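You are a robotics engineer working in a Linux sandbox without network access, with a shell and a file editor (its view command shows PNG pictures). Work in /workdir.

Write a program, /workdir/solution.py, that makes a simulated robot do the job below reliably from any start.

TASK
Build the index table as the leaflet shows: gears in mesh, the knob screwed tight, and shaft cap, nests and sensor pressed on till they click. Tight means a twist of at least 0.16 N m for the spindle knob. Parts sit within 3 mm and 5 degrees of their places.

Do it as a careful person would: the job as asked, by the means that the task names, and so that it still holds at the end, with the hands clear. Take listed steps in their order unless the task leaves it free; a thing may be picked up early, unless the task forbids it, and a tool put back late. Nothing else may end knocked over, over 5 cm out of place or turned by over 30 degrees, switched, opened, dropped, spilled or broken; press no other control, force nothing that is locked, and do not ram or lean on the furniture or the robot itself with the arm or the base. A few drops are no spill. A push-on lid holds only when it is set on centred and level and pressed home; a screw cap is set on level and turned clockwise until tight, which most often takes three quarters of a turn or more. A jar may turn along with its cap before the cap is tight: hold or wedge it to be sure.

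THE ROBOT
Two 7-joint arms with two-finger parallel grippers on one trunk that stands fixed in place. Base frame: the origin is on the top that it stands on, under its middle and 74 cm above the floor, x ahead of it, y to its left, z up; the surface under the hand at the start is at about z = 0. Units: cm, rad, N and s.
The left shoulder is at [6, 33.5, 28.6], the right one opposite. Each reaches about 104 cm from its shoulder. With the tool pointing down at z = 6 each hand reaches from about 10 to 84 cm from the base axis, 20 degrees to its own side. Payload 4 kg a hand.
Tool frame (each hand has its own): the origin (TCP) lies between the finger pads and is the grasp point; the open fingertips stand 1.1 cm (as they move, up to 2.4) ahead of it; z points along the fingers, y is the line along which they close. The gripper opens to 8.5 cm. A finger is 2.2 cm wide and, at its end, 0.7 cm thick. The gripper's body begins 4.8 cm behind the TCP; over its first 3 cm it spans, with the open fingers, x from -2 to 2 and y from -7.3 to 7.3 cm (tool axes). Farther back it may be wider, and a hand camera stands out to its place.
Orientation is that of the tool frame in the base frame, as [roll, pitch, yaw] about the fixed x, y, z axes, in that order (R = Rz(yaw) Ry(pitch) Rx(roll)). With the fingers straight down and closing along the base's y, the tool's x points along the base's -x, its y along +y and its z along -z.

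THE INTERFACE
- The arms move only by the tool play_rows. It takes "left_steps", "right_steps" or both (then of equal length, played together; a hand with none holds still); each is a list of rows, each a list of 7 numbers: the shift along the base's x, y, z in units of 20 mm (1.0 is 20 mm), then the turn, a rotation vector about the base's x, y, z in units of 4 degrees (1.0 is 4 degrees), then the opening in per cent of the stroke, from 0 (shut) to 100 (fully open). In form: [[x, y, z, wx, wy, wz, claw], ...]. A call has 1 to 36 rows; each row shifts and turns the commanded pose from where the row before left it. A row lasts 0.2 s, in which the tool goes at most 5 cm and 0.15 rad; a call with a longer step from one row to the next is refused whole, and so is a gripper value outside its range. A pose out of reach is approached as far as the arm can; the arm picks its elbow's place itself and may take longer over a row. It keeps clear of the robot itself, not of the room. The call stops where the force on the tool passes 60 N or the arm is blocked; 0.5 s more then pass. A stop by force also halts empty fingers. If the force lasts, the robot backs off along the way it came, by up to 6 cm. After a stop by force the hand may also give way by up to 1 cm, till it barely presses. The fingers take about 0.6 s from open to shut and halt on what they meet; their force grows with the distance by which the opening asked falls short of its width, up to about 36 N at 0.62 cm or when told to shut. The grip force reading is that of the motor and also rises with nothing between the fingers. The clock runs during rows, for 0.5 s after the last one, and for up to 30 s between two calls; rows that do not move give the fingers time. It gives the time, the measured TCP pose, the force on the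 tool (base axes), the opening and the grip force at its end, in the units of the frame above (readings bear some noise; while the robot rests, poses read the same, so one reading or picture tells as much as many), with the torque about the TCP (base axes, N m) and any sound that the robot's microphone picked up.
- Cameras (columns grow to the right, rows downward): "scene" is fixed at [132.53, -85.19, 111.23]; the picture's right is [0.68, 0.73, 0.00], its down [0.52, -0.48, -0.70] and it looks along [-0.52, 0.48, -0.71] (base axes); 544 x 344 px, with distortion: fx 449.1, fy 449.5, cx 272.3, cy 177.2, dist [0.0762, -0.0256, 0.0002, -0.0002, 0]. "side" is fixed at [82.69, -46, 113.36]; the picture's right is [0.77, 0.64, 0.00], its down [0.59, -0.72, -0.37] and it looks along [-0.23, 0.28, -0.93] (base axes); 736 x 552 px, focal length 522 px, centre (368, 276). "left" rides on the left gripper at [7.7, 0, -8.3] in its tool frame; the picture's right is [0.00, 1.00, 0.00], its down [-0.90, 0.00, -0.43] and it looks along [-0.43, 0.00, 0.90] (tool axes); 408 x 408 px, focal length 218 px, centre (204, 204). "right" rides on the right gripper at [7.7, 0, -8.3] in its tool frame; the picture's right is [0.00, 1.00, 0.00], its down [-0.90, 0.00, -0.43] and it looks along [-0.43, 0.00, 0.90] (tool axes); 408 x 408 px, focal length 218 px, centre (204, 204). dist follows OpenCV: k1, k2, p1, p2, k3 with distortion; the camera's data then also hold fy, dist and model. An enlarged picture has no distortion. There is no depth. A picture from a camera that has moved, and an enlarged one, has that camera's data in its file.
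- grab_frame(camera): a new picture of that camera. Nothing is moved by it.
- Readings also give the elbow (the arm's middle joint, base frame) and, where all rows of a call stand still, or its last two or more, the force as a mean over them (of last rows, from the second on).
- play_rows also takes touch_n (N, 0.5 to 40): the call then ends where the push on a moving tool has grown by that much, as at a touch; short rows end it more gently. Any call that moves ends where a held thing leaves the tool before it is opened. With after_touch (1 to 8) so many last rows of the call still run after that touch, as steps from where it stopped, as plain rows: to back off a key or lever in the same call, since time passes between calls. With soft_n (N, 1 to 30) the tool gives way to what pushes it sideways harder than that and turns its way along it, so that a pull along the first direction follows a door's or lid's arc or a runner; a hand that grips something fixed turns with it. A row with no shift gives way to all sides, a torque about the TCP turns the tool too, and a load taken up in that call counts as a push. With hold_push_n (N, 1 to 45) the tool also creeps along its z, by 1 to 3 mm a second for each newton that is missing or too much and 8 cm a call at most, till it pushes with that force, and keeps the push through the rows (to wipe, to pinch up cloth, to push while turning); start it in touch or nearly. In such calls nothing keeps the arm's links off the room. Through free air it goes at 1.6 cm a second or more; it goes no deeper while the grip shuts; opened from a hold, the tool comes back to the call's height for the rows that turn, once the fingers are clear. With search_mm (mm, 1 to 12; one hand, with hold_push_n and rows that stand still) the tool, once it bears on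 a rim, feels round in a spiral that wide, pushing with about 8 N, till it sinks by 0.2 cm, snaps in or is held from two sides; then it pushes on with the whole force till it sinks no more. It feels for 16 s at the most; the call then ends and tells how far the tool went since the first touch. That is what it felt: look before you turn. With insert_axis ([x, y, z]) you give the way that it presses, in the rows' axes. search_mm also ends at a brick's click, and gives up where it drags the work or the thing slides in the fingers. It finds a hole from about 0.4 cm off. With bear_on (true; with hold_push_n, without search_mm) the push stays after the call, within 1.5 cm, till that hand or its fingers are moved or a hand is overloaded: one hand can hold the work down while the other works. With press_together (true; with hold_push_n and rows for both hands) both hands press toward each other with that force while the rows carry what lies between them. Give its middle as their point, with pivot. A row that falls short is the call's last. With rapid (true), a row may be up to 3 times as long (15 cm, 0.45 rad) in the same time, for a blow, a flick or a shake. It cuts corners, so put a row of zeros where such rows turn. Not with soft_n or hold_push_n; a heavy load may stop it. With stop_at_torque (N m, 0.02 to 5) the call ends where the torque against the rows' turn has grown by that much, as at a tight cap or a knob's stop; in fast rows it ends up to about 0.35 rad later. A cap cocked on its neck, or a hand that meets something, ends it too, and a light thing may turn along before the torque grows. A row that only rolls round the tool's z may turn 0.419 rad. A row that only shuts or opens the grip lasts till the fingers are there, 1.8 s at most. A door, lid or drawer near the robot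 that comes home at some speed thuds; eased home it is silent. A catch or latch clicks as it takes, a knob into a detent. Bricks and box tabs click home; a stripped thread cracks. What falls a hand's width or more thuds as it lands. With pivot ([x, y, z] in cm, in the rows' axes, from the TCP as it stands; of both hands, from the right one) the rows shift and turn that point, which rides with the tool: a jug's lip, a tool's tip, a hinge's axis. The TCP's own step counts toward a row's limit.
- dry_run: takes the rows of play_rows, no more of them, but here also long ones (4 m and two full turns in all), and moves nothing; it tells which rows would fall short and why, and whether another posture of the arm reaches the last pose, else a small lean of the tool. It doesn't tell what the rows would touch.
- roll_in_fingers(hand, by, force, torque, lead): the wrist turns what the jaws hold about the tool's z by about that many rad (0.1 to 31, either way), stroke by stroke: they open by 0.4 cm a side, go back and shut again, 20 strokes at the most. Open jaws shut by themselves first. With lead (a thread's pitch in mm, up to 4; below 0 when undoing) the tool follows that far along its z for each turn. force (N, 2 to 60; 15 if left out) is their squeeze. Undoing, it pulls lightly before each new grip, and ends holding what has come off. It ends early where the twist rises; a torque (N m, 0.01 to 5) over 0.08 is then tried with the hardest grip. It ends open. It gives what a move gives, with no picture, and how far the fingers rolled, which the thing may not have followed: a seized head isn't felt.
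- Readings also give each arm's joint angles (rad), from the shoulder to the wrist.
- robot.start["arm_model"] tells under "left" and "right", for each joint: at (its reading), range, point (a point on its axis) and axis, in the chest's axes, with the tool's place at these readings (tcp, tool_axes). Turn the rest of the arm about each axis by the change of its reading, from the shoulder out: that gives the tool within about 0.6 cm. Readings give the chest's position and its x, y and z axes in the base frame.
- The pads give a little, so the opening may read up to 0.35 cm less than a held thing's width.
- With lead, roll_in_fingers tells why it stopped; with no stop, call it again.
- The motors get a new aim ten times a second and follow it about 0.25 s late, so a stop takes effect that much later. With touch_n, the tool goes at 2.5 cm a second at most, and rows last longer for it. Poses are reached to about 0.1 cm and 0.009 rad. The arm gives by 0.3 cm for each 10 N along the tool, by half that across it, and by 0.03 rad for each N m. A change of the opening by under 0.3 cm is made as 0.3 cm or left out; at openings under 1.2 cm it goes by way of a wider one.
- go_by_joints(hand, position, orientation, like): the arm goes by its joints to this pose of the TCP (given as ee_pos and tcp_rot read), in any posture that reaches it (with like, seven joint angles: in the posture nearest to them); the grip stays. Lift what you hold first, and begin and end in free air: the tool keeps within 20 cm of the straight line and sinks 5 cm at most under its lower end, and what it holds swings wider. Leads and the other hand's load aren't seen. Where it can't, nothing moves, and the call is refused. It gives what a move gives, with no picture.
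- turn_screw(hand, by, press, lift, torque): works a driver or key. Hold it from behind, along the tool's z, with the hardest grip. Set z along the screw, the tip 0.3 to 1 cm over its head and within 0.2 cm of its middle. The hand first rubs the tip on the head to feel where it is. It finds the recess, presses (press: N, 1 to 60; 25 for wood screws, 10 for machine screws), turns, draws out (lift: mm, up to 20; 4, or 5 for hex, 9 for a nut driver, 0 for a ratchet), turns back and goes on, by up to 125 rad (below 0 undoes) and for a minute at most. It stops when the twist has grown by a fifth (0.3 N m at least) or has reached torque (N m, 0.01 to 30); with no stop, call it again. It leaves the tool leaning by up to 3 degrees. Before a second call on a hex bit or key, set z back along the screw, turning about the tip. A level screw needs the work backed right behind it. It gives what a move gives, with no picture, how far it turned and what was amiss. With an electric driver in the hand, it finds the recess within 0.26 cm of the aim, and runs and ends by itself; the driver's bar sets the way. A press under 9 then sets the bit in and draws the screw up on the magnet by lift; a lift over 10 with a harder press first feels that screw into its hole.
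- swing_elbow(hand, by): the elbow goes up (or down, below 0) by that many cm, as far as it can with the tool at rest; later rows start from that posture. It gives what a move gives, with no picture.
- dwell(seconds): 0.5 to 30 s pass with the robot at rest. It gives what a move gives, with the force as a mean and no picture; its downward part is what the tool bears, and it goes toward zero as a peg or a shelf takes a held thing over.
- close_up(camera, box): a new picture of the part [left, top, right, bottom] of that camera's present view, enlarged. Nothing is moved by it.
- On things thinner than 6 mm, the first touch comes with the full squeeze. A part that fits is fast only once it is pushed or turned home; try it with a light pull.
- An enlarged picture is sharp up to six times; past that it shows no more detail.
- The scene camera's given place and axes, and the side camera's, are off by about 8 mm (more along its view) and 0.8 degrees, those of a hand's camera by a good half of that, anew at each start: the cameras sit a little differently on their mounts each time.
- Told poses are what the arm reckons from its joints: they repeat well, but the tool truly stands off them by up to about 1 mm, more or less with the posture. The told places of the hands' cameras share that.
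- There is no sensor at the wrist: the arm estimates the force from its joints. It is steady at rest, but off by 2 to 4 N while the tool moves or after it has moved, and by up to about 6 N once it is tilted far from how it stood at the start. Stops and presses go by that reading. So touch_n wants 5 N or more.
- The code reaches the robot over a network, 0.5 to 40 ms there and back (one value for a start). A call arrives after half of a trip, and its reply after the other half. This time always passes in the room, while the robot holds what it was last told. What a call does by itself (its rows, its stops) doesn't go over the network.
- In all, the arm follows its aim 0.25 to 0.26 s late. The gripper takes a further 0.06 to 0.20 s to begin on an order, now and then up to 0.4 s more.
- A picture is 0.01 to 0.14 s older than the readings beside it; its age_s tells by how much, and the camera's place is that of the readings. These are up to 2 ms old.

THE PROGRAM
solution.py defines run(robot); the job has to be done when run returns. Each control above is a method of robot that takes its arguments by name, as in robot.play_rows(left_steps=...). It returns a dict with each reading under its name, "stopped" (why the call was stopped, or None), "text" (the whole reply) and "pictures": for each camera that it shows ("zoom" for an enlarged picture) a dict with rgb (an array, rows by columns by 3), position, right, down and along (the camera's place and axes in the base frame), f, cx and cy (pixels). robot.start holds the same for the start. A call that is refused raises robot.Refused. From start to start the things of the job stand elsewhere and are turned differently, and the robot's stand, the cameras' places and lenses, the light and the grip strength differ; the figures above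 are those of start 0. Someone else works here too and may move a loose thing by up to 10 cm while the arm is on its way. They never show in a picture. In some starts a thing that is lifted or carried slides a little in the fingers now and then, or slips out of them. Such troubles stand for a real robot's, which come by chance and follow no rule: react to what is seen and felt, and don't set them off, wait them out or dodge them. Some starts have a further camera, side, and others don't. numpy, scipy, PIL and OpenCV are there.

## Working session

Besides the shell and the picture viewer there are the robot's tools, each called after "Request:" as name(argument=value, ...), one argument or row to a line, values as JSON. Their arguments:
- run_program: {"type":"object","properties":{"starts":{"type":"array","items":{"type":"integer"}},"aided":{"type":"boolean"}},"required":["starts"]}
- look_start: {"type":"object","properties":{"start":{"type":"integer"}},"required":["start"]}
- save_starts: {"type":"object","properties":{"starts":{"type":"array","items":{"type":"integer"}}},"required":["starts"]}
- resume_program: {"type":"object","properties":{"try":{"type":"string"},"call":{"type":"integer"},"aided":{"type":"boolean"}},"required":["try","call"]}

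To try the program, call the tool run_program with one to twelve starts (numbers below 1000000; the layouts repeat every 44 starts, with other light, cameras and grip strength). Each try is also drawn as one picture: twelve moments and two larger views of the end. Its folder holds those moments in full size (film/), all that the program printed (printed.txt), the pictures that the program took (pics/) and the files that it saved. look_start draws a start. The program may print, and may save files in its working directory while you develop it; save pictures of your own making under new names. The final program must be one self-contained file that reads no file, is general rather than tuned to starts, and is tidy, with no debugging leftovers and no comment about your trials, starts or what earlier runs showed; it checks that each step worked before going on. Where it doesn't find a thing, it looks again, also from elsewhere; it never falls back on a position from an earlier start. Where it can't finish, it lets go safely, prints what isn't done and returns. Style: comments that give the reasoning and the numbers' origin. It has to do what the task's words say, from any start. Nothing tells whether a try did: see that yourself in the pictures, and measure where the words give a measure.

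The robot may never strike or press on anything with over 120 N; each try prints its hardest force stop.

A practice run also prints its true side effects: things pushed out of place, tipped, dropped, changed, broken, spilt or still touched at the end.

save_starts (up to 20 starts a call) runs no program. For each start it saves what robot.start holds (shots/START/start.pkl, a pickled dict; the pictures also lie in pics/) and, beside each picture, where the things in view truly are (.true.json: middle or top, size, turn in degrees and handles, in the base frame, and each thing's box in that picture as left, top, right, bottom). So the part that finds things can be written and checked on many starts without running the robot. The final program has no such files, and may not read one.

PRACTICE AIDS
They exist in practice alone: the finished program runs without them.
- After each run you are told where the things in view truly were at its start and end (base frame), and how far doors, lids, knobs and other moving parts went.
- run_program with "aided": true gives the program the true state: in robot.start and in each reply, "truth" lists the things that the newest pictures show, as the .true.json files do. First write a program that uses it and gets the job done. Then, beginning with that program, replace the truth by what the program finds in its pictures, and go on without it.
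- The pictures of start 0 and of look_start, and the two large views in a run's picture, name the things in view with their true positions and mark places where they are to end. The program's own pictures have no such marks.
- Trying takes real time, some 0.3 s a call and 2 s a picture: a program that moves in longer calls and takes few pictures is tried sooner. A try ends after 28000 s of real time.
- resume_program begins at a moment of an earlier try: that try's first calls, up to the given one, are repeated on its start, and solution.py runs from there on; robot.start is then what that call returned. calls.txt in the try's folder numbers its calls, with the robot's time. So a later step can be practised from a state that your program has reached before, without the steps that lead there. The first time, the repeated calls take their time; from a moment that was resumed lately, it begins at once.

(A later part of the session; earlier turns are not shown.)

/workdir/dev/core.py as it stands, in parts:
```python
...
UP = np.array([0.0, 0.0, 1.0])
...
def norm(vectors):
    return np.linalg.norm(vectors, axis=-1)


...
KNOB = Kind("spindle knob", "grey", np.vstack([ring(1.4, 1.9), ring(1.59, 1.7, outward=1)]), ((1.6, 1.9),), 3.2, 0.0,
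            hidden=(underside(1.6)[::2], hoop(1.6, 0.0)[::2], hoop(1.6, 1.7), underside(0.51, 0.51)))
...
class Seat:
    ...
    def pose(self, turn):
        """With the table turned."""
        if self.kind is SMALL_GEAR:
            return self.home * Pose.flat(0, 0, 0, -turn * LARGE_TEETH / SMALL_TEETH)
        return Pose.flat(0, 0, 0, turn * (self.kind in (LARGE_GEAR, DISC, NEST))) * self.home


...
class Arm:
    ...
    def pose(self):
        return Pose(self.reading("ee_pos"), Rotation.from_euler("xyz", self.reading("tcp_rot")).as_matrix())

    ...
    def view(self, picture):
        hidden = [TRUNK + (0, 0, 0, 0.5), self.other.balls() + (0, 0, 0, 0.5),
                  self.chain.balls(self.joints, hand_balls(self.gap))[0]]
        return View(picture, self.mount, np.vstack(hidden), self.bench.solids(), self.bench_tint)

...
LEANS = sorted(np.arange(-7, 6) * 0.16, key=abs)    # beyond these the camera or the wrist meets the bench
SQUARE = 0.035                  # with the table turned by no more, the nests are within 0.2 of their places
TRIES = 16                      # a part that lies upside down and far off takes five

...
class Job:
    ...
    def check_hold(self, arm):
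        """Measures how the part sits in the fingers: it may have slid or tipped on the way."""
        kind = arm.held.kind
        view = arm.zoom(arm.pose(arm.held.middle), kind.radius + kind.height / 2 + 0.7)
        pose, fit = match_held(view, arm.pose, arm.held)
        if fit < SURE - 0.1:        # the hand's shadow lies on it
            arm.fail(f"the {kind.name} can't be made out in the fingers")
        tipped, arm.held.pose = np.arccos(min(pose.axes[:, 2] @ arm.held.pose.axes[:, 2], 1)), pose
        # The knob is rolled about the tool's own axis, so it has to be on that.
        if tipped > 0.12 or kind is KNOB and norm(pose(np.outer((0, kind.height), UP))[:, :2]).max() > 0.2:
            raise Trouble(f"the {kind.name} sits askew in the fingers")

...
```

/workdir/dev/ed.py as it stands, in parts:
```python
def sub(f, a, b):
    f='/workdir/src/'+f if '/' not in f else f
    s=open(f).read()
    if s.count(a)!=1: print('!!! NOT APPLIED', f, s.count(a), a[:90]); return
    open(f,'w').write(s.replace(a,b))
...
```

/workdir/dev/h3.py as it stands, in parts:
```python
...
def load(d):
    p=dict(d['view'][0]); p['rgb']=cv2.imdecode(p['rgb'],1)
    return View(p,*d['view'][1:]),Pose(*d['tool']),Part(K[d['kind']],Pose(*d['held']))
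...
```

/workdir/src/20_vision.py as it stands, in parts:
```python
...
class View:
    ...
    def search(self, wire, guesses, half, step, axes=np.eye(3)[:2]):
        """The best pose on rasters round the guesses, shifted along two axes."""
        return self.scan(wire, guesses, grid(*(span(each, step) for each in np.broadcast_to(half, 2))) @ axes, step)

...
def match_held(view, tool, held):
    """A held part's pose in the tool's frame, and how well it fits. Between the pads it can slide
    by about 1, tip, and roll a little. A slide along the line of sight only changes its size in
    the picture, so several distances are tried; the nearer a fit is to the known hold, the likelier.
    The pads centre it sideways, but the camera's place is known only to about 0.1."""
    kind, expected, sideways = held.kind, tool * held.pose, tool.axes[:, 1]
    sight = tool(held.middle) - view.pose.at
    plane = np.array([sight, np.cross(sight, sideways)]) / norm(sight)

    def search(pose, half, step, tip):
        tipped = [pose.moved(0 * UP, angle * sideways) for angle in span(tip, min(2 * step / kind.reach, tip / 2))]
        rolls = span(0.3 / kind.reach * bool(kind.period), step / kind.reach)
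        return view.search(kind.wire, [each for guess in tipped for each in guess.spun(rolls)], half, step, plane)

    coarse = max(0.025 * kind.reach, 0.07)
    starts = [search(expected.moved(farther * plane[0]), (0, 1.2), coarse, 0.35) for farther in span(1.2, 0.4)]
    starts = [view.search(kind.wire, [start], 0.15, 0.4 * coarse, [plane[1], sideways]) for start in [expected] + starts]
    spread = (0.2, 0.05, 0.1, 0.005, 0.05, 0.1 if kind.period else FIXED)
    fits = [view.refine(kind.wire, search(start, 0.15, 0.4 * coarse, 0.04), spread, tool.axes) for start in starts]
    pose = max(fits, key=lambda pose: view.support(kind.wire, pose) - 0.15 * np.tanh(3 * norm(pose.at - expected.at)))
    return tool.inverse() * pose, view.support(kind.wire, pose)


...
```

View /workdir/dev/a.png

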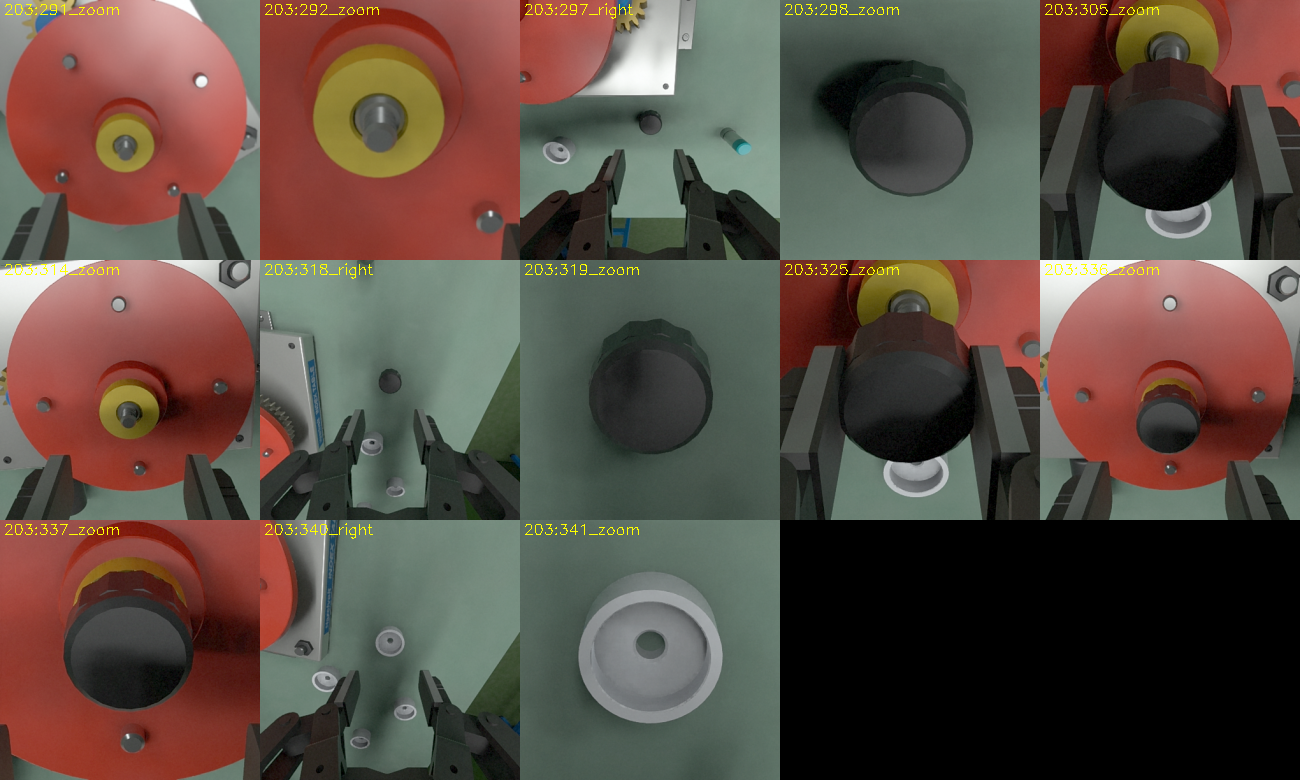

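```bash
cd /workdir/dev; python - <<'E'
import glob,re,pickle,numpy as np,collections
from scipy.spatial.transform import Rotation as R
np.set_printoptions(precision=2,suppress=True,linewidth=200)
O=[o for f in glob.glob('/tmp/h4_c_c_*.pkl') for o in pickle.load(open(f,'rb'))]
for o in sorted(O,key=lambda o:o[0]):
    if o[2]=='spindle knob':
        r=lambda p:R.from_matrix(p[1]@o[3][1].T).as_rotvec()[1]*57.3
        print(o[0],o[1],'exp',o[3][0],'foot',o[6][0],'top',o[6][0]+1.9*o[6][1][:,2],'tip %.1f'%r(o[6]),'old %.1f'%r(o[4]),'fit %.2f'%o[7])
for k in sorted({o[2] for o in O}):
    print(k,np.sort([R.from_matrix(o[6][1]@o[3][1].T).as_rotvec()[1]*57.3 for o in O if o[2]==k])[[0,1,2,-3,-2,-1]])
E
grep -h "hold #" ../runs/02*/dev.txt | python -c "
import sys,re,numpy as np
for l in sys.stdin:
    a,b=[np.array(x.split(),float) for x in re.findall(r'\[(.*?)\]',l)]
    if np.linalg.norm(a)>0.3 or abs(b[1])>5: print(l.strip())
" | head -50; grep -h "askew" ../runs/0*/dev.txt | sort | uniq -c
```

```text
025_start171 221 exp [0.1  0.   2.43] foot [0.08 0.01 2.4 ] top [0.08 0.02 0.5 ] tip 0.0 old 0.0 fit 0.75
025_start172 329 exp [0.06 0.   2.58] foot [ 0.05 -0.12  2.61] top [ 0.04 -0.11  0.71] tip 0.4 old 0.5 fit 0.72
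025_start173 179 exp [0.08 0.   2.55] foot [ 0.03 -0.04  2.67] top [ 0.05 -0.03  0.77] tip -0.3 old -0.3 fit 0.71
025_start175 186 exp [-0.1   0.    2.56] foot [-0.09  0.    2.58] top [-0.12  0.01  0.68] tip 0.9 old 0.8 fit 0.77
025_start176 252 exp [-0.05  0.    2.56] foot [-0.17  0.03  2.7 ] top [-0.17  0.03  0.8 ] tip -0.1 old -0.1 fit 0.70
025_start177 184 exp [-0.15  0.    2.56] foot [-0.19  0.03  2.61] top [-0.19  0.03  0.71] tip -0.2 old -0.2 fit 0.84
025_start178 228 exp [0.05 0.   2.65] foot [-0.03 -0.01  2.71] top [-0.03 -0.01  0.81] tip -0.1 old -0.1 fit 0.82
025_start179 192 exp [-0.09  0.    2.56] foot [-0.11 -0.06  2.62] top [-0.08 -0.06  0.72] tip -0.6 old -0.5 fit 0.74
025_start180 190 exp [-0.09  0.    2.6 ] foot [-0.17 -0.02  2.65] top [-0.16 -0.01  0.75] tip -0.2 old -0.5 fit 0.76
025_start181 244 exp [-0.05  0.    2.58] foot [-0.09  0.08  2.61] top [-0.1   0.07  0.71] tip 0.2 old 0.3 fit 0.76
025_start182 236 exp [-0.01  0.    2.45] foot [-0.06 -0.    2.46] top [-0.06 -0.02  0.56] tip 0.2 old -0.1 fit 0.63
027_start174 184 exp [0.01 0.   2.55] foot [0.04 0.03 2.57] top [0.04 0.03 0.67] tip -0.2 old -0.3 fit 0.86
027_start183 184 exp [0.1  0.   2.61] foot [-0.01  0.04  2.65] top [-0.    0.04  0.75] tip -0.4 old -0.0 fit 0.86
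027_start184 181 exp [0.02 0.   2.49] foot [0.07 0.02 2.52] top [0.06 0.02 0.62] tip 0.3 old -0.2 fit 0.62
027_start185 172 exp [0.12 0.   2.56] foot [ 0.11 -0.01  2.63] top [ 0.11 -0.    0.73] tip -0.1 old -0.1 fit 0.67
027_start186 209 exp [-0.04  0.    2.42] foot [-0.06 -0.01  2.5 ] top [-0.08  0.    0.6 ] tip 0.5 old 0.6 fit 0.68
027_start187 251 exp [0.01 0.   2.53] foot [-0.07  0.01  2.55] top [-0.07  0.01  0.65] tip -0.1 old -0.2 fit 0.65
027_start188 172 exp [0.06 0.   2.41] foot [ 0.02 -0.04  2.46] top [ 0.02 -0.04  0.56] tip 0.1 old 0.2 fit 0.68
027_start189 234 exp [-0.03  0.    2.39] foot [0.01 0.03 2.41] top [-0.    0.02  0.51] tip 0.0 old -0.1 fit 0.87
027_start190 186 exp [0.06 0.   2.54] foot [ 0.13 -0.06  2.56] top [ 0.11 -0.07  0.66] tip 0.4 old 0.3 fit 0.61
027_start191 274 exp [-0.05  0.    2.54] foot [-0.13 -0.08  2.64] top [-0.13 -0.07  0.74] tip 0.0 old 0.2 fit 0.79
027_start192 256 exp [0.03 0.   2.52] foot [-0.01  0.06  2.6 ] top [0.   0.06 0.7 ] tip -0.1 old 0.1 fit 0.87
027_start193 208 exp [-0.01  0.    2.54] foot [0.02 0.01 2.55] top [0.01 0.01 0.65] tip 0.0 old 0.1 fit 0.74
bearing [-0.66 -0.24 -0.14  0.37  0.52  0.68]
collar [-0.23 -0.22 -0.19  0.45  0.53  0.78]
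index disc [-0.22 -0.21 -0.18  0.12  0.26  2.14]
large gear [-0.05 -0.05 -0.    0.42  0.49  0.55]
nest [-0.51 -0.41 -0.37  0.8   1.95  2.35]
position sensor [-0.94 -0.24 -0.    0.4   0.41  0.46]
shaft cap [-0.41 -0.32 -0.16  0.63  0.74  1.19]
small gear [-0.28 -0.28 -0.12  0.29  0.31  0.62]
spindle knob [-0.6  -0.42 -0.35  0.41  0.45  0.87]
hold #220 right [ 0.03 -0.01  0.56] [ 0.02 -0.12  0.23] gap 3.92
hold #203 right [0.01 0.04 0.31] [-0.08  0.01  0.24] gap 4.21
hold #157 left [-0.15  0.04 -0.05] [-0.6  -5.48 -1.82] gap 4.11
hold #197 right [-0.01 -0.03  0.32] [ 1.72 -0.42 -0.04] gap 3.96
hold #190 left [-0.03 -0.1   0.57] [-0.12  0.08 -0.85] gap 4.21
hold #264 left [-0.    0.04  0.64] [-0.36 -0.07 -1.  ] gap 4.2
hold #294 left [ 0.02  0.05 -0.33] [-0.06 -0.09 -0.  ] gap 1.76
hold #633 left [-0.14  0.03 -0.5 ] [ 0.25 -5.96 -0.02] gap 3.98
hold #658 left [-0.08  0.05 -0.58] [ 0.14 -0.31 -0.  ] gap 3.94
hold #457 left [ 0.28 -0.08 -0.19] [-0.14  1.99  0.  ] gap 3.91
hold #206 left [0.39 0.08 0.72] [0.05 2.33 0.  ] gap 3.91
hold #328 right [-0.04  0.05  1.14] [-0.75 -0.22  0.  ] gap 1.76
hold #249 left [ 0.04  0.08 -0.52] [-0.31  0.08 -0.  ] gap 3.93
hold #290 left [-0.1   0.07 -0.43] [ 0.01 -0.33 -0.  ] gap 3.93
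hold #149 right [-0.03  0.02 -0.32] [-0.04  0.5  -0.  ] gap 1.77
hold #273 right [-0.04  0.01 -0.48] [ 0.25 -0.21 -0.01] gap 3.91
hold #415 right [-0.1  -0.02 -0.29] [ 0.18  0.24 -0.  ] gap 3.91
hold #447 right [-0.21 -0.02  1.35] [-0.26 -0.79 -0.  ] gap 1.79
hold #139 left [0.2  0.01 0.23] [ 0.19  0.22 -0.23] gap 3.92
hold #207 left [ 0.03 -0.03  0.57] [-0.25 -0.02 -0.01] gap 3.92
hold #295 left [-0.08 -0.1  -0.46] [0.22 0.96 0.  ] gap 3.92
      2   TROUBLE the large gear sits askew in the fingers
      6   TROUBLE the nest sits askew in the fingers
     15   TROUBLE the position sensor sits askew in the fingers
      4   TROUBLE the shaft cap sits askew in the fingers
      6   TROUBLE the spindle knob sits askew in the fingers
```

```bash
cd /workdir; PYTHONPATH=dev python - <<'E'
from ed import *
f='src/20_vision.py'
sub(f,'''    starts = [view.search(kind.wire, [start], 0.15, 0.4 * coarse, [plane[1], sideways]) for start in [expected] + starts]
''','''    starts = [view.search(kind.wire, [each], 0.15, 0.4 * coarse, [plane[1], sideways]) for each in [expected, *starts]]
''')
f='src/60_job.py'
sub(f,'''        # The knob is rolled about the tool's own axis, so it has to be on that.
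        if tipped > 0.12 or kind is KNOB and norm(pose(np.outer((0, kind.height), UP))[:, :2]).max() > 0.2:
''','''        # The knob is rolled about the tool's own axis, so it has to be on that; sideways the pads see to it.
        if tipped > 0.12 or kind is KNOB and np.abs(pose(np.outer((0, kind.height), UP))[:, 0]).max() > 0.2:
''')
E
dev/build.sh dev/wrap.py; python dev/undef.py dev/core.py | tail -3; grep -n "def match_held" -A24 src/20_vision.py
```

```text
unused globals ['run']
unused methods []
long []
323:def match_held(view, tool, held):
324-    """A held part's pose in the tool's frame, and how well it fits. Between the pads it can slide
325-    by about 1, tip, and roll a little. A slide along the line of sight only changes its size in
326-    the picture, so several distances are tried; the nearer a fit is to the known hold, the likelier.
327-    The pads centre it sideways, but the camera's place is known only to about 0.1."""
328-    kind, expected, sideways = held.kind, tool * held.pose, tool.axes[:, 1]
329-    sight = tool(held.middle) - view.pose.at
330-    plane = np.array([sight, np.cross(sight, sideways)]) / norm(sight)
331-
332-    def search(pose, half, step, tip):
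333-        tipped = [pose.moved(0 * UP, angle * sideways) for angle in span(tip, min(2 * step / kind.reach, tip / 2))]
334-        rolls = span(0.3 / kind.reach * bool(kind.period), step / kind.reach)
335-        return view.search(kind.wire, [each for guess in tipped for each in guess.spun(rolls)], half, step, plane)
336-
337-    coarse = max(0.025 * kind.reach, 0.07)
338-    starts = [search(expected.moved(farther * plane[0]), (0, 1.2), coarse, 0.35) for farther in span(1.2, 0.4)]
339-    starts = [view.search(kind.wire, [each], 0.15, 0.4 * coarse, [plane[1], sideways]) for each in [expected, *starts]]
340-    spread = (0.2, 0.05, 0.1, 0.005, 0.05, 0.1 if kind.period else FIXED)
341-    fits = [view.refine(kind.wire, search(start, 0.15, 0.4 * coarse, 0.04), spread, tool.axes) for start in starts]
342-    pose = max(fits, key=lambda pose: view.support(kind.wire, pose) - 0.15 * np.tanh(3 * norm(pose.at - expected.at)))
343-    return tool.inverse() * pose, view.support(kind.wire, pose)
344-
345-
346-def match_plate(view, guess):
347-    """The plate's pose in a hand camera's picture. The camera may be 1 nearer or farther than
```

Request:
run_program(
  starts=[201,209,203,218,219,220,221,222,223,224,225,226],
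  aided=false,
)

```text
start 201: the program ran to its end; ended at 977 s after 409 calls; force stops 0; side effects: none; picture: runs/030_start201/film.png
truly, at the start (base frame, cm): bearing middle [35.1, 5.5, 0.5], turned -82.0 degrees; large gear middle [20.6, -13.1, 2.6], turned 145.0 degrees; small gear middle [27.3, -31.2, 0.7], turned -172.0 degrees; index disc middle [21.9, 36.0, 1.2], turned -88.0 degrees; collar middle [7.9, -24.0, 0.5], turned -64.0 degrees; shaft cap middle [36.0, -4.5, 0.7], turned 169.0 degrees; spindle knob middle [14.6, -27.0, 1.0], turned 148.0 degrees; position sensor middle [13.0, -1.9, 2.3], turned -11.0 degrees; workpiece nest middle [33.9, 37.7, 0.9], turned -7.0 degrees; workpiece nest middle [3.7, 14.9, 0.9], turned -81.0 degrees; workpiece nest middle [33.9, 24.8, 0.9], turned -22.0 degrees; workpiece nest middle [-3.7, 33.8, 0.9], turned -138.0 degrees; leaflet middle [51.4, 5.6, 13.3], turned -93.0 degrees
truly, at the end (base frame, cm): bearing middle [19.0, 12.0, 3.5], turned -14.0 degrees; large gear middle [19.0, 12.0, 6.6], turned -179.0 degrees; small gear middle [19.0, 4.6, 4.5], turned 165.0 degrees; index disc middle [19.1, 11.9, 8.2], turned -88.0 degrees; collar middle [19.0, 12.0, 9.8], turned -94.0 degrees; shaft cap middle [19.0, 4.7, 6.0], turned 153.0 degrees; spindle knob middle [19.0, 12.0, 11.5], turned 89.0 degrees; position sensor middle [13.0, 19.5, 5.9], turned -41.0 degrees; workpiece nest middle [18.9, 17.2, 8.7], turned -27.0 degrees; workpiece nest middle [24.4, 12.1, 8.7], turned 165.0 degrees; workpiece nest middle [19.2, 6.6, 8.7], turned -20.0 degrees; workpiece nest middle [13.8, 11.8, 8.7], turned 180.0 degrees
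The index table is built.
real 1254 cpu 65 rss 218

start 209: the program ran to its end; ended at 1005 s after 432 calls; force stops 0; side effects: none; picture: runs/030_start209/film.png
truly, at the start (base frame, cm): bearing middle [3.5, -70.1, 0.5], turned -55.0 degrees; large gear middle [9.1, -57.4, 2.6], turned 88.0 degrees; small gear middle [22.4, -66.5, 0.7], turned 53.0 degrees; index disc middle [27.0, -1.2, 1.2], turned 90.0 degrees; collar middle [28.9, -38.8, 0.5], turned -47.0 degrees; shaft cap middle [25.4, -47.6, 0.7], turned -147.0 degrees; spindle knob middle [33.9, -65.0, 1.0], turned -6.0 degrees; position sensor middle [40.2, -49.4, 2.3], turned -121.0 degrees; workpiece nest middle [7.4, -19.7, 0.9], turned 85.0 degrees; workpiece nest middle [6.1, 10.6, 0.9], turned -165.0 degrees; workpiece nest middle [34.3, 12.5, 0.9], turned -86.0 degrees; workpiece nest middle [1.6, -11.0, 0.9], turned 96.0 degrees; leaflet middle [50.0, -25.0, 13.3], turned -92.0 degrees
truly, at the end (base frame, cm): bearing middle [24.0, -23.0, 3.5], turned 61.0 degrees; large gear middle [24.0, -23.0, 6.6], turned 2.0 degrees; small gear middle [24.0, -30.4, 4.5], turned 110.0 degrees; index disc middle [24.0, -23.1, 8.2], turned 91.0 degrees; collar middle [24.0, -23.0, 9.8], turned 87.0 degrees; shaft cap middle [24.0, -30.3, 6.0], turned -101.0 degrees; spindle knob middle [24.0, -23.0, 11.5], turned 101.0 degrees; position sensor middle [18.0, -15.5, 5.9], turned -53.0 degrees; workpiece nest middle [23.9, -17.8, 8.7], turned -42.0 degrees; workpiece nest middle [29.3, -23.0, 8.7], turned 125.0 degrees; workpiece nest middle [24.0, -28.4, 8.7], turned -124.0 degrees; workpiece nest middle [18.7, -23.1, 8.7], turned 155.0 degrees
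The index table is built.
real 1261 cpu 49 rss 218

start 203: the program ran to its end; ended at 866 s after 398 calls; force stops 0; side effects: none; picture: runs/030_start203/film.png
truly, at the start (base frame, cm): bearing middle [76.8, -11.3, 0.5], turned 8.0 degrees; large gear middle [94.6, -7.8, 2.6], turned -163.0 degrees; small gear middle [75.3, 6.0, 0.7], turned -58.0 degrees; index disc middle [34.6, 2.4, 1.2], turned 151.0 degrees; collar middle [53.3, 6.9, 0.5], turned 71.0 degrees; shaft cap middle [69.9, 6.5, 0.7], turned 92.0 degrees; spindle knob middle [62.6, -18.1, 1.0], turned -93.0 degrees; position sensor middle [74.3, -20.3, 2.3], turned 70.0 degrees; workpiece nest middle [48.2, -22.7, 0.9], turned 94.0 degrees; workpiece nest middle [35.9, -28.7, 0.9], turned 146.0 degrees; workpiece nest middle [39.2, -14.4, 0.9], turned -48.0 degrees; workpiece nest middle [25.3, -22.2, 0.9], turned 152.0 degrees; leaflet middle [51.2, 26.8, 13.3], turned 2.0 degrees
truly, at the end (base frame, cm): bearing middle [53.0, -6.0, 3.5], turned 12.0 degrees; large gear middle [53.0, -6.0, 6.6], turned -180.0 degrees; small gear middle [60.4, -6.0, 4.5], turned 25.0 degrees; index disc middle [53.0, -6.1, 8.2], turned -180.0 degrees; collar middle [53.0, -6.0, 9.8], turned 82.0 degrees; shaft cap middle [60.3, -6.0, 6.0], turned 55.0 degrees; spindle knob middle [53.0, -6.0, 11.5], turned -148.0 degrees; position sensor middle [45.5, -12.0, 5.9], turned 100.0 degrees; workpiece nest middle [47.7, -6.1, 8.7], turned 108.0 degrees; workpiece nest middle [53.0, -11.4, 8.7], turned -170.0 degrees; workpiece nest middle [58.3, -6.0, 8.7], turned -49.0 degrees; workpiece nest middle [52.9, -0.8, 8.7], turned 163.0 degrees; leaflet middle [51.2, 26.8, 13.3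], turned 2.0 degrees
The index table is built.
real 1025 cpu 55 rss 218

start 218: the program ran to its end; ended at 765 s after 301 calls; force stops 0; side effects: none; picture: runs/030_start218/film.png
truly, at the start (base frame, cm): bearing middle [34.4, 4.2, 0.5], turned -8.0 degrees; large gear middle [19.0, -2.8, 2.6], turned -116.0 degrees; small gear middle [5.2, 17.5, 0.7], turned -41.0 degrees; index disc middle [53.4, 38.1, 1.2], turned 136.0 degrees; collar middle [17.6, 18.2, 0.5], turned -155.0 degrees; shaft cap middle [7.8, -7.7, 0.7], turned -125.0 degrees; spindle knob middle [14.8, 25.5, 1.0], turned -105.0 degrees; position sensor middle [24.1, 6.6, 2.3], turned 22.0 degrees; workpiece nest middle [48.8, 18.5, 0.9], turned 103.0 degrees; workpiece nest middle [66.6, 33.5, 0.9], turned -29.0 degrees; workpiece nest middle [35.7, 39.8, 0.9], turned -42.0 degrees; workpiece nest middle [59.7, 64.3, 0.9], turned 88.0 degrees; leaflet middle [52.2, -4.3, 13.3], turned -130.0 degrees
truly, at the end (base frame, cm): bearing middle [36.0, 23.3, 3.5], turned 84.0 degrees; large gear middle [36.1, 23.4, 6.6], turned -44.0 degrees; small gear middle [30.9, 18.1, 4.5], turned -163.0 degrees; index disc middle [36.0, 23.4, 8.2], turned 136.0 degrees; collar middle [36.1, 23.3, 9.8], turned -98.0 degrees; shaft cap middle [30.9, 18.2, 6.0], turned -49.0 degrees; spindle knob middle [36.1, 23.3, 11.5], turned -24.0 degrees; position sensor middle [37.1, 32.9, 5.9], turned -166.0 degrees; workpiece nest middle [32.2, 27.1, 8.7], turned -115.0 degrees; workpiece nest middle [39.8, 19.7, 8.7], turned -50.0 degrees; workpiece nest middle [39.7, 27.2, 8.7], turned 27.0 degrees; workpiece nest middle [32.3, 19.6, 8.7], turned 66.0 degrees
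The index table is built.
real 983 cpu 50 rss 218

start 219: the program ran to its end; ended at 715 s after 319 calls; force stops 0; side effects: none; picture: runs/030_start219/film.png
truly, at the start (base frame, cm): bearing middle [19.5, 11.7, 0.5], turned -116.0 degrees; large gear middle [27.0, -13.4, 2.6], turned 160.0 degrees; small gear middle [21.5, 29.2, 0.7], turned -18.0 degrees; index disc middle [69.9, 39.3, 1.2], turned 99.0 degrees; collar middle [50.4, 14.6, 0.5], turned 150.0 degrees; shaft cap middle [10.5, 3.5, 0.7], turned 8.0 degrees; spindle knob middle [11.8, -15.2, 1.0], turned -57.0 degrees; position sensor middle [33.5, 5.5, 2.3], turned 28.0 degrees; workpiece nest middle [48.2, 39.8, 0.9], turned -66.0 degrees; workpiece nest middle [45.4, 53.9, 0.9], turned 117.0 degrees; workpiece nest middle [51.8, 29.3, 0.9], turned 82.0 degrees; workpiece nest middle [53.8, 61.6, 0.9], turned -61.0 degrees; leaflet middle [58.6, 2.3, 13.3], turned -136.0 degrees
truly, at the end (base frame, cm): bearing middle [36.0, 23.3, 3.5], turned -113.0 degrees; large gear middle [36.1, 23.4, 6.6], turned 136.0 degrees; small gear middle [30.9, 18.2, 4.5], turned -60.0 degrees; index disc middle [36.1, 23.4, 8.2], turned 44.0 degrees; collar middle [36.1, 23.4, 9.8], turned 149.0 degrees; shaft cap middle [30.9, 18.2, 6.0], turned -18.0 degrees; spindle knob middle [36.1, 23.3, 11.5], turned -23.0 degrees; position sensor middle [37.1, 32.9, 5.9], turned -159.0 degrees; workpiece nest middle [32.4, 27.2, 8.7], turned -93.0 degrees; workpiece nest middle [39.9, 27.1, 8.7], turned 86.0 degrees; workpiece nest middle [32.3, 19.7, 8.7], turned 58.0 degrees; workpiece nest middle [39.8, 19.6, 8.7], turned -124.0 degrees
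The index table is built.
real 934 cpu 43 rss 218

start 220: the program ran to its end; ended at 775 s after 346 calls; force stops 0; side effects: none; picture: runs/030_start220/film.png
truly, at the start (base frame, cm): bearing middle [46.6, 6.5, 0.5], turned 147.0 degrees; large gear middle [99.9, -21.5, 2.6], turned 61.0 degrees; small gear middle [77.9, -15.9, 0.7], turned 22.0 degrees; index disc middle [29.4, 1.5, 1.2], turned 2.0 degrees; collar middle [65.2, -20.8, 0.5], turned -174.0 degrees; shaft cap middle [81.8, -9.9, 0.7], turned 135.0 degrees; spindle knob middle [67.9, 2.1, 1.0], turned 101.0 degrees; position sensor middle [89.1, 3.7, 2.3], turned -167.0 degrees; workpiece nest middle [29.1, -13.1, 0.9], turned 166.0 degrees; workpiece nest middle [48.4, -22.4, 0.9], turned -161.0 degrees; workpiece nest middle [17.8, -9.5, 0.9], turned 101.0 degrees; workpiece nest middle [17.2, 7.6, 0.9], turned -125.0 degrees; leaflet middle [50.7, 24.4, 13.3], turned -5.0 degrees
truly, at the end (base frame, cm): bearing middle [53.0, -6.0, 3.5], turned -163.0 degrees; large gear middle [53.0, -6.0, 6.6], turned 90.0 degrees; small gear middle [60.4, -6.0, 4.5], turned -76.0 degrees; index disc middle [53.0, -6.0, 8.2], turned -1.0 degrees; collar middle [53.0, -5.9, 9.8], turned 164.0 degrees; shaft cap middle [60.3, -6.0, 6.0], turned 142.0 degrees; spindle knob middle [53.0, -6.0, 11.5], turned 103.0 degrees; position sensor middle [45.5, -12.0, 5.9], turned -145.0 degrees; workpiece nest middle [47.7, -5.9, 8.7], turned 157.0 degrees; workpiece nest middle [53.1, -0.7, 8.7], turned -123.0 degrees; workpiece nest middle [52.9, -11.3, 8.7], turned 120.0 degrees; workpiece nest middle [58.3, -6.1, 8.7], turned -170.0 degrees; leaflet middle [50.7, 24.4,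 13.3], turned -5.0 degrees
The index table is built.
real 973 cpu 43 rss 218

start 221: the program ran to its end; ended at 876 s after 370 calls; force stops 0; side effects: none; picture: runs/030_start221/film.png
truly, at the start (base frame, cm): bearing middle [14.1, 20.9, 0.5], turned 117.0 degrees; large gear middle [45.4, -15.5, 2.6], turned -131.0 degrees; small gear middle [34.0, 4.1, 0.7], turned -132.0 degrees; index disc middle [39.0, 46.3, 1.2], turned -98.0 degrees; collar middle [46.3, -2.2, 0.5], turned 142.0 degrees; shaft cap middle [24.3, -20.3, 0.7], turned 30.0 degrees; spindle knob middle [9.5, 14.4, 1.0], turned -27.0 degrees; position sensor middle [27.3, -26.7, 2.3], turned 132.0 degrees; workpiece nest middle [17.8, 36.5, 0.9], turned 179.0 degrees; workpiece nest middle [10.6, 55.4, 0.9], turned -9.0 degrees; workpiece nest middle [43.6, 67.8, 0.9], turned 59.0 degrees; workpiece nest middle [19.3, 61.2, 0.9], turned 72.0 degrees; leaflet middle [61.6, 21.1, 13.3], turned -90.0 degrees
truly, at the end (base frame, cm): bearing middle [29.0, 22.0, 3.5], turned 171.0 degrees; large gear middle [29.0, 22.0, 6.6], turned -89.0 degrees; small gear middle [29.0, 14.6, 4.5], turned -145.0 degrees; index disc middle [29.0, 21.9, 8.2], turned 180.0 degrees; collar middle [29.1, 22.0, 9.8], turned 156.0 degrees; shaft cap middle [29.0, 14.7, 6.0], turned 60.0 degrees; spindle knob middle [29.0, 22.0, 11.5], turned -2.0 degrees; position sensor middle [23.0, 29.5, 5.9], turned -115.0 degrees; workpiece nest middle [29.0, 27.2, 8.7], turned 103.0 degrees; workpiece nest middle [34.3, 21.9, 8.7], turned 169.0 degrees; workpiece nest middle [23.7, 21.9, 8.7], turned -21.0 degrees; workpiece nest middle [29.0, 16.6, 8.7], turned -48.0 degrees
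The index table is built.
real 1077 cpu 40 rss 218

start 222: the program ran to its end; ended at 1009 s after 408 calls; force stops 0; side effects: none; picture: runs/030_start222/film.png
truly, at the start (base frame, cm): bearing middle [16.8, 26.9, 0.5], turned 152.0 degrees; large gear middle [19.4, 4.4, 2.6], turned -157.0 degrees; small gear middle [46.4, 11.8, 0.7], turned -150.0 degrees; index disc middle [58.6, 31.7, 1.2], turned 44.0 degrees; collar middle [0.4, 19.6, 0.5], turned -88.0 degrees; shaft cap middle [13.6, 13.0, 0.7], turned 109.0 degrees; spindle knob middle [8.8, 22.5, 1.0], turned 102.0 degrees; position sensor middle [11.2, -1.8, 2.3], turned -132.0 degrees; workpiece nest middle [49.6, 43.1, 0.9], turned -141.0 degrees; workpiece nest middle [32.9, 37.0, 0.9], turned -36.0 degrees; workpiece nest middle [72.3, 55.9, 0.9], turned -138.0 degrees; workpiece nest middle [58.5, 55.4, 0.9], turned 85.0 degrees; leaflet middle [54.6, -2.9, 13.3], turned -141.0 degrees
truly, at the end (base frame, cm): bearing middle [36.1, 23.3, 3.5], turned -62.0 degrees; large gear middle [36.1, 23.4, 6.6], turned -136.0 degrees; small gear middle [30.9, 18.2, 4.5], turned -107.0 degrees; index disc middle [36.0, 23.3, 8.2], turned 44.0 degrees; collar middle [36.1, 23.3, 9.8], turned 75.0 degrees; shaft cap middle [30.9, 18.2, 6.0], turned 94.0 degrees; spindle knob middle [36.1, 23.3, 11.5], turned -116.0 degrees; position sensor middle [37.1, 32.9, 5.9], turned 137.0 degrees; workpiece nest middle [32.2, 19.7, 8.7], turned -152.0 degrees; workpiece nest middle [39.8, 27.0, 8.7], turned 16.0 degrees; workpiece nest middle [39.7, 19.5, 8.7], turned 175.0 degrees; workpiece nest middle [32.3, 27.2, 8.7], turned 46.0 degrees
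The index table is built.
real 1348 cpu 126 rss 218

start 223: the program ran to its end; ended at 792 s after 338 calls; force stops 0; side effects: none; picture: runs/030_start223/film.png
truly, at the start (base frame, cm): bearing middle [38.0, 0.9, 0.5], turned -138.0 degrees; large gear middle [31.6, -15.4, 2.6], turned 165.0 degrees; small gear middle [43.1, -9.8, 0.7], turned 47.0 degrees; index disc middle [49.3, 54.2, 1.2], turned -1.0 degrees; collar middle [44.8, 9.6, 0.5], turned 68.0 degrees; shaft cap middle [20.9, 5.6, 0.7], turned -52.0 degrees; spindle knob middle [10.6, 3.7, 1.0], turned 168.0 degrees; position sensor middle [15.5, -2.3, 2.3], turned -141.0 degrees; workpiece nest middle [29.0, 42.8, 0.9], turned -103.0 degrees; workpiece nest middle [26.0, 64.9, 0.9], turned 149.0 degrees; workpiece nest middle [43.6, 21.9, 0.9], turned -98.0 degrees; workpiece nest middle [9.4, 49.2, 0.9], turned -117.0 degrees; leaflet middle [61.9, 12.4, 13.3], turned -89.0 degrees
truly, at the end (base frame, cm): bearing middle [29.0, 22.0, 3.5], turned -108.0 degrees; large gear middle [29.0, 22.0, 6.6], turned 179.0 degrees; small gear middle [29.0, 14.6, 4.5], turned 12.0 degrees; index disc middle [29.1, 22.0, 8.2], turned -92.0 degrees; collar middle [29.0, 22.0, 9.8], turned 96.0 degrees; shaft cap middle [29.0, 14.7, 6.0], turned -75.0 degrees; spindle knob middle [29.0, 22.0, 11.5], turned -153.0 degrees; position sensor middle [23.0, 29.5, 5.9], turned -50.0 degrees; workpiece nest middle [29.2, 27.3, 8.7], turned 158.0 degrees; workpiece nest middle [28.9, 16.7, 8.7], turned 35.0 degrees; workpiece nest middle [34.4, 21.8, 8.7], turned -175.0 degrees; workpiece nest middle [23.8, 22.1, 8.7], turned 101.0 degrees
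The index table is built.
real 1002 cpu 42 rss 218

start 224: the program ran to its end; ended at 753 s after 330 calls; force stops 0; side effects: none; picture: runs/030_start224/film.png
truly, at the start (base frame, cm): bearing middle [74.2, -12.0, 0.5], turned -171.0 degrees; large gear middle [78.9, 0.2, 2.6], turned 48.0 degrees; small gear middle [47.3, -21.1, 0.7], turned 117.0 degrees; index disc middle [33.2, 2.3, 1.2], turned 130.0 degrees; collar middle [89.9, -13.7, 0.5], turned -152.0 degrees; shaft cap middle [68.7, -13.0, 0.7], turned -57.0 degrees; spindle knob middle [58.0, -19.6, 1.0], turned 128.0 degrees; position sensor middle [71.9, -19.4, 2.3], turned 110.0 degrees; workpiece nest middle [36.8, -26.7, 0.9], turned -113.0 degrees; workpiece nest middle [15.5, -1.6, 0.9], turned 27.0 degrees; workpiece nest middle [26.8, -14.6, 0.9], turned -56.0 degrees; workpiece nest middle [19.6, -19.3, 0.9], turned -179.0 degrees; leaflet middle [66.9, 21.5, 13.3], turned 3.0 degrees
truly, at the end (base frame, cm): bearing middle [53.0, -6.0, 3.5], turned -167.0 degrees; large gear middle [53.0, -6.1, 6.6], turned 92.0 degrees; small gear middle [60.4, -6.0, 4.5], turned 50.0 degrees; index disc middle [52.9, -6.1, 8.2], turned 92.0 degrees; collar middle [53.0, -6.0, 9.8], turned -171.0 degrees; shaft cap middle [60.3, -6.0, 6.0], turned -42.0 degrees; spindle knob middle [53.0, -6.0, 11.5], turned 83.0 degrees; position sensor middle [45.5, -12.0, 5.9], turned 134.0 degrees; workpiece nest middle [53.1, -11.4, 8.7], turned -68.0 degrees; workpiece nest middle [47.6, -6.3, 8.7], turned 30.0 degrees; workpiece nest middle [58.2, -5.9, 8.7], turned -63.0 degrees; workpiece nest middle [52.8, -0.8, 8.7], turned -155.0 degrees; leaflet middle [66.9, 21.5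, 13.3], turned 3.0 degrees
The index table is built.
real 945 cpu 43 rss 218

start 225: the program ran to its end; ended at 970 s after 398 calls; force stops 0; side effects: none; picture: runs/030_start225/film.png
truly, at the start (base frame, cm): bearing middle [0.3, -20.9, 0.5], turned 120.0 degrees; large gear middle [29.7, -25.0, 2.6], turned -57.0 degrees; small gear middle [8.4, 13.4, 0.7], turned -80.0 degrees; index disc middle [32.5, 47.1, 1.2], turned -5.0 degrees; collar middle [27.0, -7.0, 0.5], turned 94.0 degrees; shaft cap middle [3.1, 9.3, 0.7], turned 51.0 degrees; spindle knob middle [10.2, 6.3, 1.0], turned 75.0 degrees; position sensor middle [19.4, -6.2, 2.3], turned -80.0 degrees; workpiece nest middle [15.8, 33.0, 0.9], turned 3.0 degrees; workpiece nest middle [40.9, 27.0, 0.9], turned -108.0 degrees; workpiece nest middle [33.6, 33.2, 0.9], turned 96.0 degrees; workpiece nest middle [15.4, 52.2, 0.9], turned 149.0 degrees; leaflet middle [55.5, 12.4, 13.3], turned -92.0 degrees
truly, at the end (base frame, cm): bearing middle [24.0, 17.0, 3.5], turned -13.0 degrees; large gear middle [24.0, 17.0, 6.6], turned -1.0 degrees; small gear middle [24.0, 9.6, 4.5], turned 119.0 degrees; index disc middle [24.0, 17.1, 8.2], turned -92.0 degrees; collar middle [24.0, 17.0, 9.8], turned 122.0 degrees; spindle knob middle [24.0, 17.0, 11.5], turned -137.0 degrees; position sensor middle [18.0, 24.5, 5.9], turned 168.0 degrees; workpiece nest middle [29.2, 16.9, 8.7], turned 86.0 degrees; workpiece nest middle [24.1, 22.4, 8.7], turned -72.0 degrees; workpiece nest middle [18.7, 17.2, 8.7], turned -24.0 degrees; workpiece nest middle [23.8, 11.8, 8.7], turned 19.0 degrees
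The index table is built.
real 1189 cpu 45 rss 218

start 226: the program ran to its end; ended at 793 s after 364 calls; force stops 0; side effects: none; picture: runs/030_start226/film.png
truly, at the start (base frame, cm): bearing middle [70.1, -19.2, 0.5], turned -29.0 degrees; large gear middle [97.0, 5.6, 2.6], turned -39.0 degrees; small gear middle [73.9, -2.4, 0.7], turned -128.0 degrees; index disc middle [33.0, 1.3, 1.2], turned -21.0 degrees; collar middle [71.8, 4.4, 0.5], turned 139.0 degrees; shaft cap middle [98.6, -17.8, 0.7], turned 46.0 degrees; spindle knob middle [53.0, -22.8, 1.0], turned -95.0 degrees; position sensor middle [80.7, 4.6, 2.3], turned -133.0 degrees; workpiece nest middle [44.2, -24.3, 0.9], turned 45.0 degrees; workpiece nest middle [30.6, -20.3, 0.9], turned 54.0 degrees; workpiece nest middle [13.1, -14.4, 0.9], turned 25.0 degrees; workpiece nest middle [18.4, 8.7, 0.9], turned -90.0 degrees; leaflet middle [46.8, 24.5, 13.3], turned 5.0 degrees
truly, at the end (base frame, cm): bearing middle [53.0, -6.0, 3.5], turned 5.0 degrees; large gear middle [53.0, -6.0, 6.6], turned 1.0 degrees; small gear middle [60.3, -6.0, 4.5], turned -51.0 degrees; index disc middle [53.1, -6.1, 8.2], turned 1.0 degrees; collar middle [53.0, -6.0, 9.8], turned 151.0 degrees; shaft cap middle [60.3, -6.0, 6.0], turned 90.0 degrees; spindle knob middle [53.0, -6.0, 11.5], turned -79.0 degrees; position sensor middle [45.5, -12.0, 5.9], turned -135.0 degrees; workpiece nest middle [58.4, -6.0, 8.7], turned 60.0 degrees; workpiece nest middle [53.0, -0.8, 8.7], turned 78.0 degrees; workpiece nest middle [47.8, -6.1, 8.7], turned 63.0 degrees; workpiece nest middle [53.1, -11.4, 8.7], turned -114.0 degrees; leaflet middle [46.8, 24.5, 13.3], turned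 5.0 degrees
The index table is built.
real 999 cpu 44 rss 218
```

```bash
cd /workdir; grep TROUBLE runs/030_*/dev.txt | cut -c6-150; echo; grep -A12 "STEP shaft cap" runs/030_start225/dev.txt | cut -c1-200 | tail -14; echo; for r in runs/030_* runs/027_*; do echo $r $(grep -A3 "STEP straighten" $r/dev.txt | grep match_table | awk '{print $3}' | tr '\n' ' '); done; ls runs/030_start225/pics | tail -8
```

```text
030_start201/dev.txt:  TROUBLE the left arm finds no free way
030_start203/dev.txt:  TROUBLE the right hand was stopped on its way up
030_start203/dev.txt:  TROUBLE the right hand was stopped on its way up
030_start209/dev.txt:  TROUBLE the fingers didn't get the large gear
030_start209/dev.txt:  TROUBLE the right arm was stopped on its way: stopped (right hand): the held thing left the tool; the commanded pose is no
030_start219/dev.txt:  TROUBLE the left hand was stopped on its way up
030_start219/dev.txt:  TROUBLE the fingers didn't get the nest
030_start222/dev.txt:  TROUBLE the left arm was stopped on its way: stopped (left hand): the held thing left the tool; the commanded pose is now 
030_start222/dev.txt:  TROUBLE the left arm was stopped on its way: stopped (left hand): the held thing left the tool; the commanded pose is now 
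030_start223/dev.txt:  TROUBLE the fingers didn't get the bearing
030_start223/dev.txt:  TROUBLE the large gear has to be taken another way
030_start224/dev.txt:  TROUBLE the large gear has to be taken another way
030_start225/dev.txt:  TROUBLE the fingers didn't get the small gear
030_start226/dev.txt:  TROUBLE the left arm was stopped on its way: stopped (left hand): the held thing left the tool; the commanded pose is now 
030_start226/dev.txt:  TROUBLE the right hand was stopped on its way up

STEP shaft cap t 324.7
   hold #174 right [-0.06 -0.   -0.04] [-0.13  0.27  0.  ] gap 1.79
   #176 t=358.6 play_rows {'touch_n': 7} stopped in row 7 (right hand): the force on the tool changed by as much as was asked; the commanded pose now lies on the row's line, as far along as the tool g
   #177 t=360.7 play_rows {'hold_push_n': 16, 'insert_axis': [0, 0, -1]} heard: snap
   match_table #181 -0.2 fit 0.75
   match_seated #182 [ 0.01 -0.03 -0.13] fit 0.95
STEP index disc t 365.5
   hold #195 left [-0.09 -0.06  0.02] [ 0.04 -0.2  -0.02] gap 4.19
   match_table #200 0.0 fit 0.78
   match_seated #201 [ 0.03  0.01 -0.13] fit 0.81
STEP collar t 399.9
   hold #211 left [ 0.05 -0.07 -0.05] [-0.21 -0.09  0.01] gap 3.2
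   #213 t=420.4 play_rows {'touch_n': 7} stopped in row 13 (left hand): the force on the tool changed by as much as was asked; the commanded pose now lies on the row's line, as far along as the tool g

runs/030_start201 1.8
runs/030_start203 0.4
runs/030_start209 3.5 0.6
runs/030_start218 1.2
runs/030_start219 2.7 -1.2
runs/030_start220 -1.0
runs/030_start221 2.9 -0.0
runs/030_start222 -1.1
runs/030_start223 -1.5
runs/030_start224 1.8
runs/030_start225 -1.6
runs/030_start226 0.7
runs/027_start174 0.1
runs/027_start183 0.0
runs/027_start184 0.2
runs/027_start185 -1.0
runs/027_start186 -7.7 0.1
runs/027_start187 30.7 13.2 1.7
runs/027_start188 3.9 0.2
runs/027_start189 -4.0 -0.3
runs/027_start190 -1.0
runs/027_start191 5.5 0.3
runs/027_start192 -3.1 0.1
runs/027_start193 0.1
431_zoom.json
431_zoom.png
439_zoom.json
439_zoom.png
440_zoom.json
440_zoom.png
441_zoom.json
441_zoom.png
```

```bash
cd /workdir; PYTHONPATH=dev python - <<'E'
from ed import *
f='src/60_job.py'
sub(f,'''SQUARE = 0.035                  # with the table turned by no more, the nests are within 0.2 of their places
''','''SQUARE = 0.02                   # this turn of the table and the disc's play each put a nest 0.1 off, of 0.3 allowed
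''')
E
dev/build.sh; python dev/undef.py dev/core.py | tail -3; cmp solution.py dev/core.py && tail -4 solution.py; md5sum solution.py
```

```text
unused globals ['run']
unused methods []
long []

def run(robot):
    undone = Job(robot).build()
    print("Not done: " + ", ".join(undone) + "." if undone else "The index table is built.")
29d59de86ecfb7361bc820965528a323  solution.py
```

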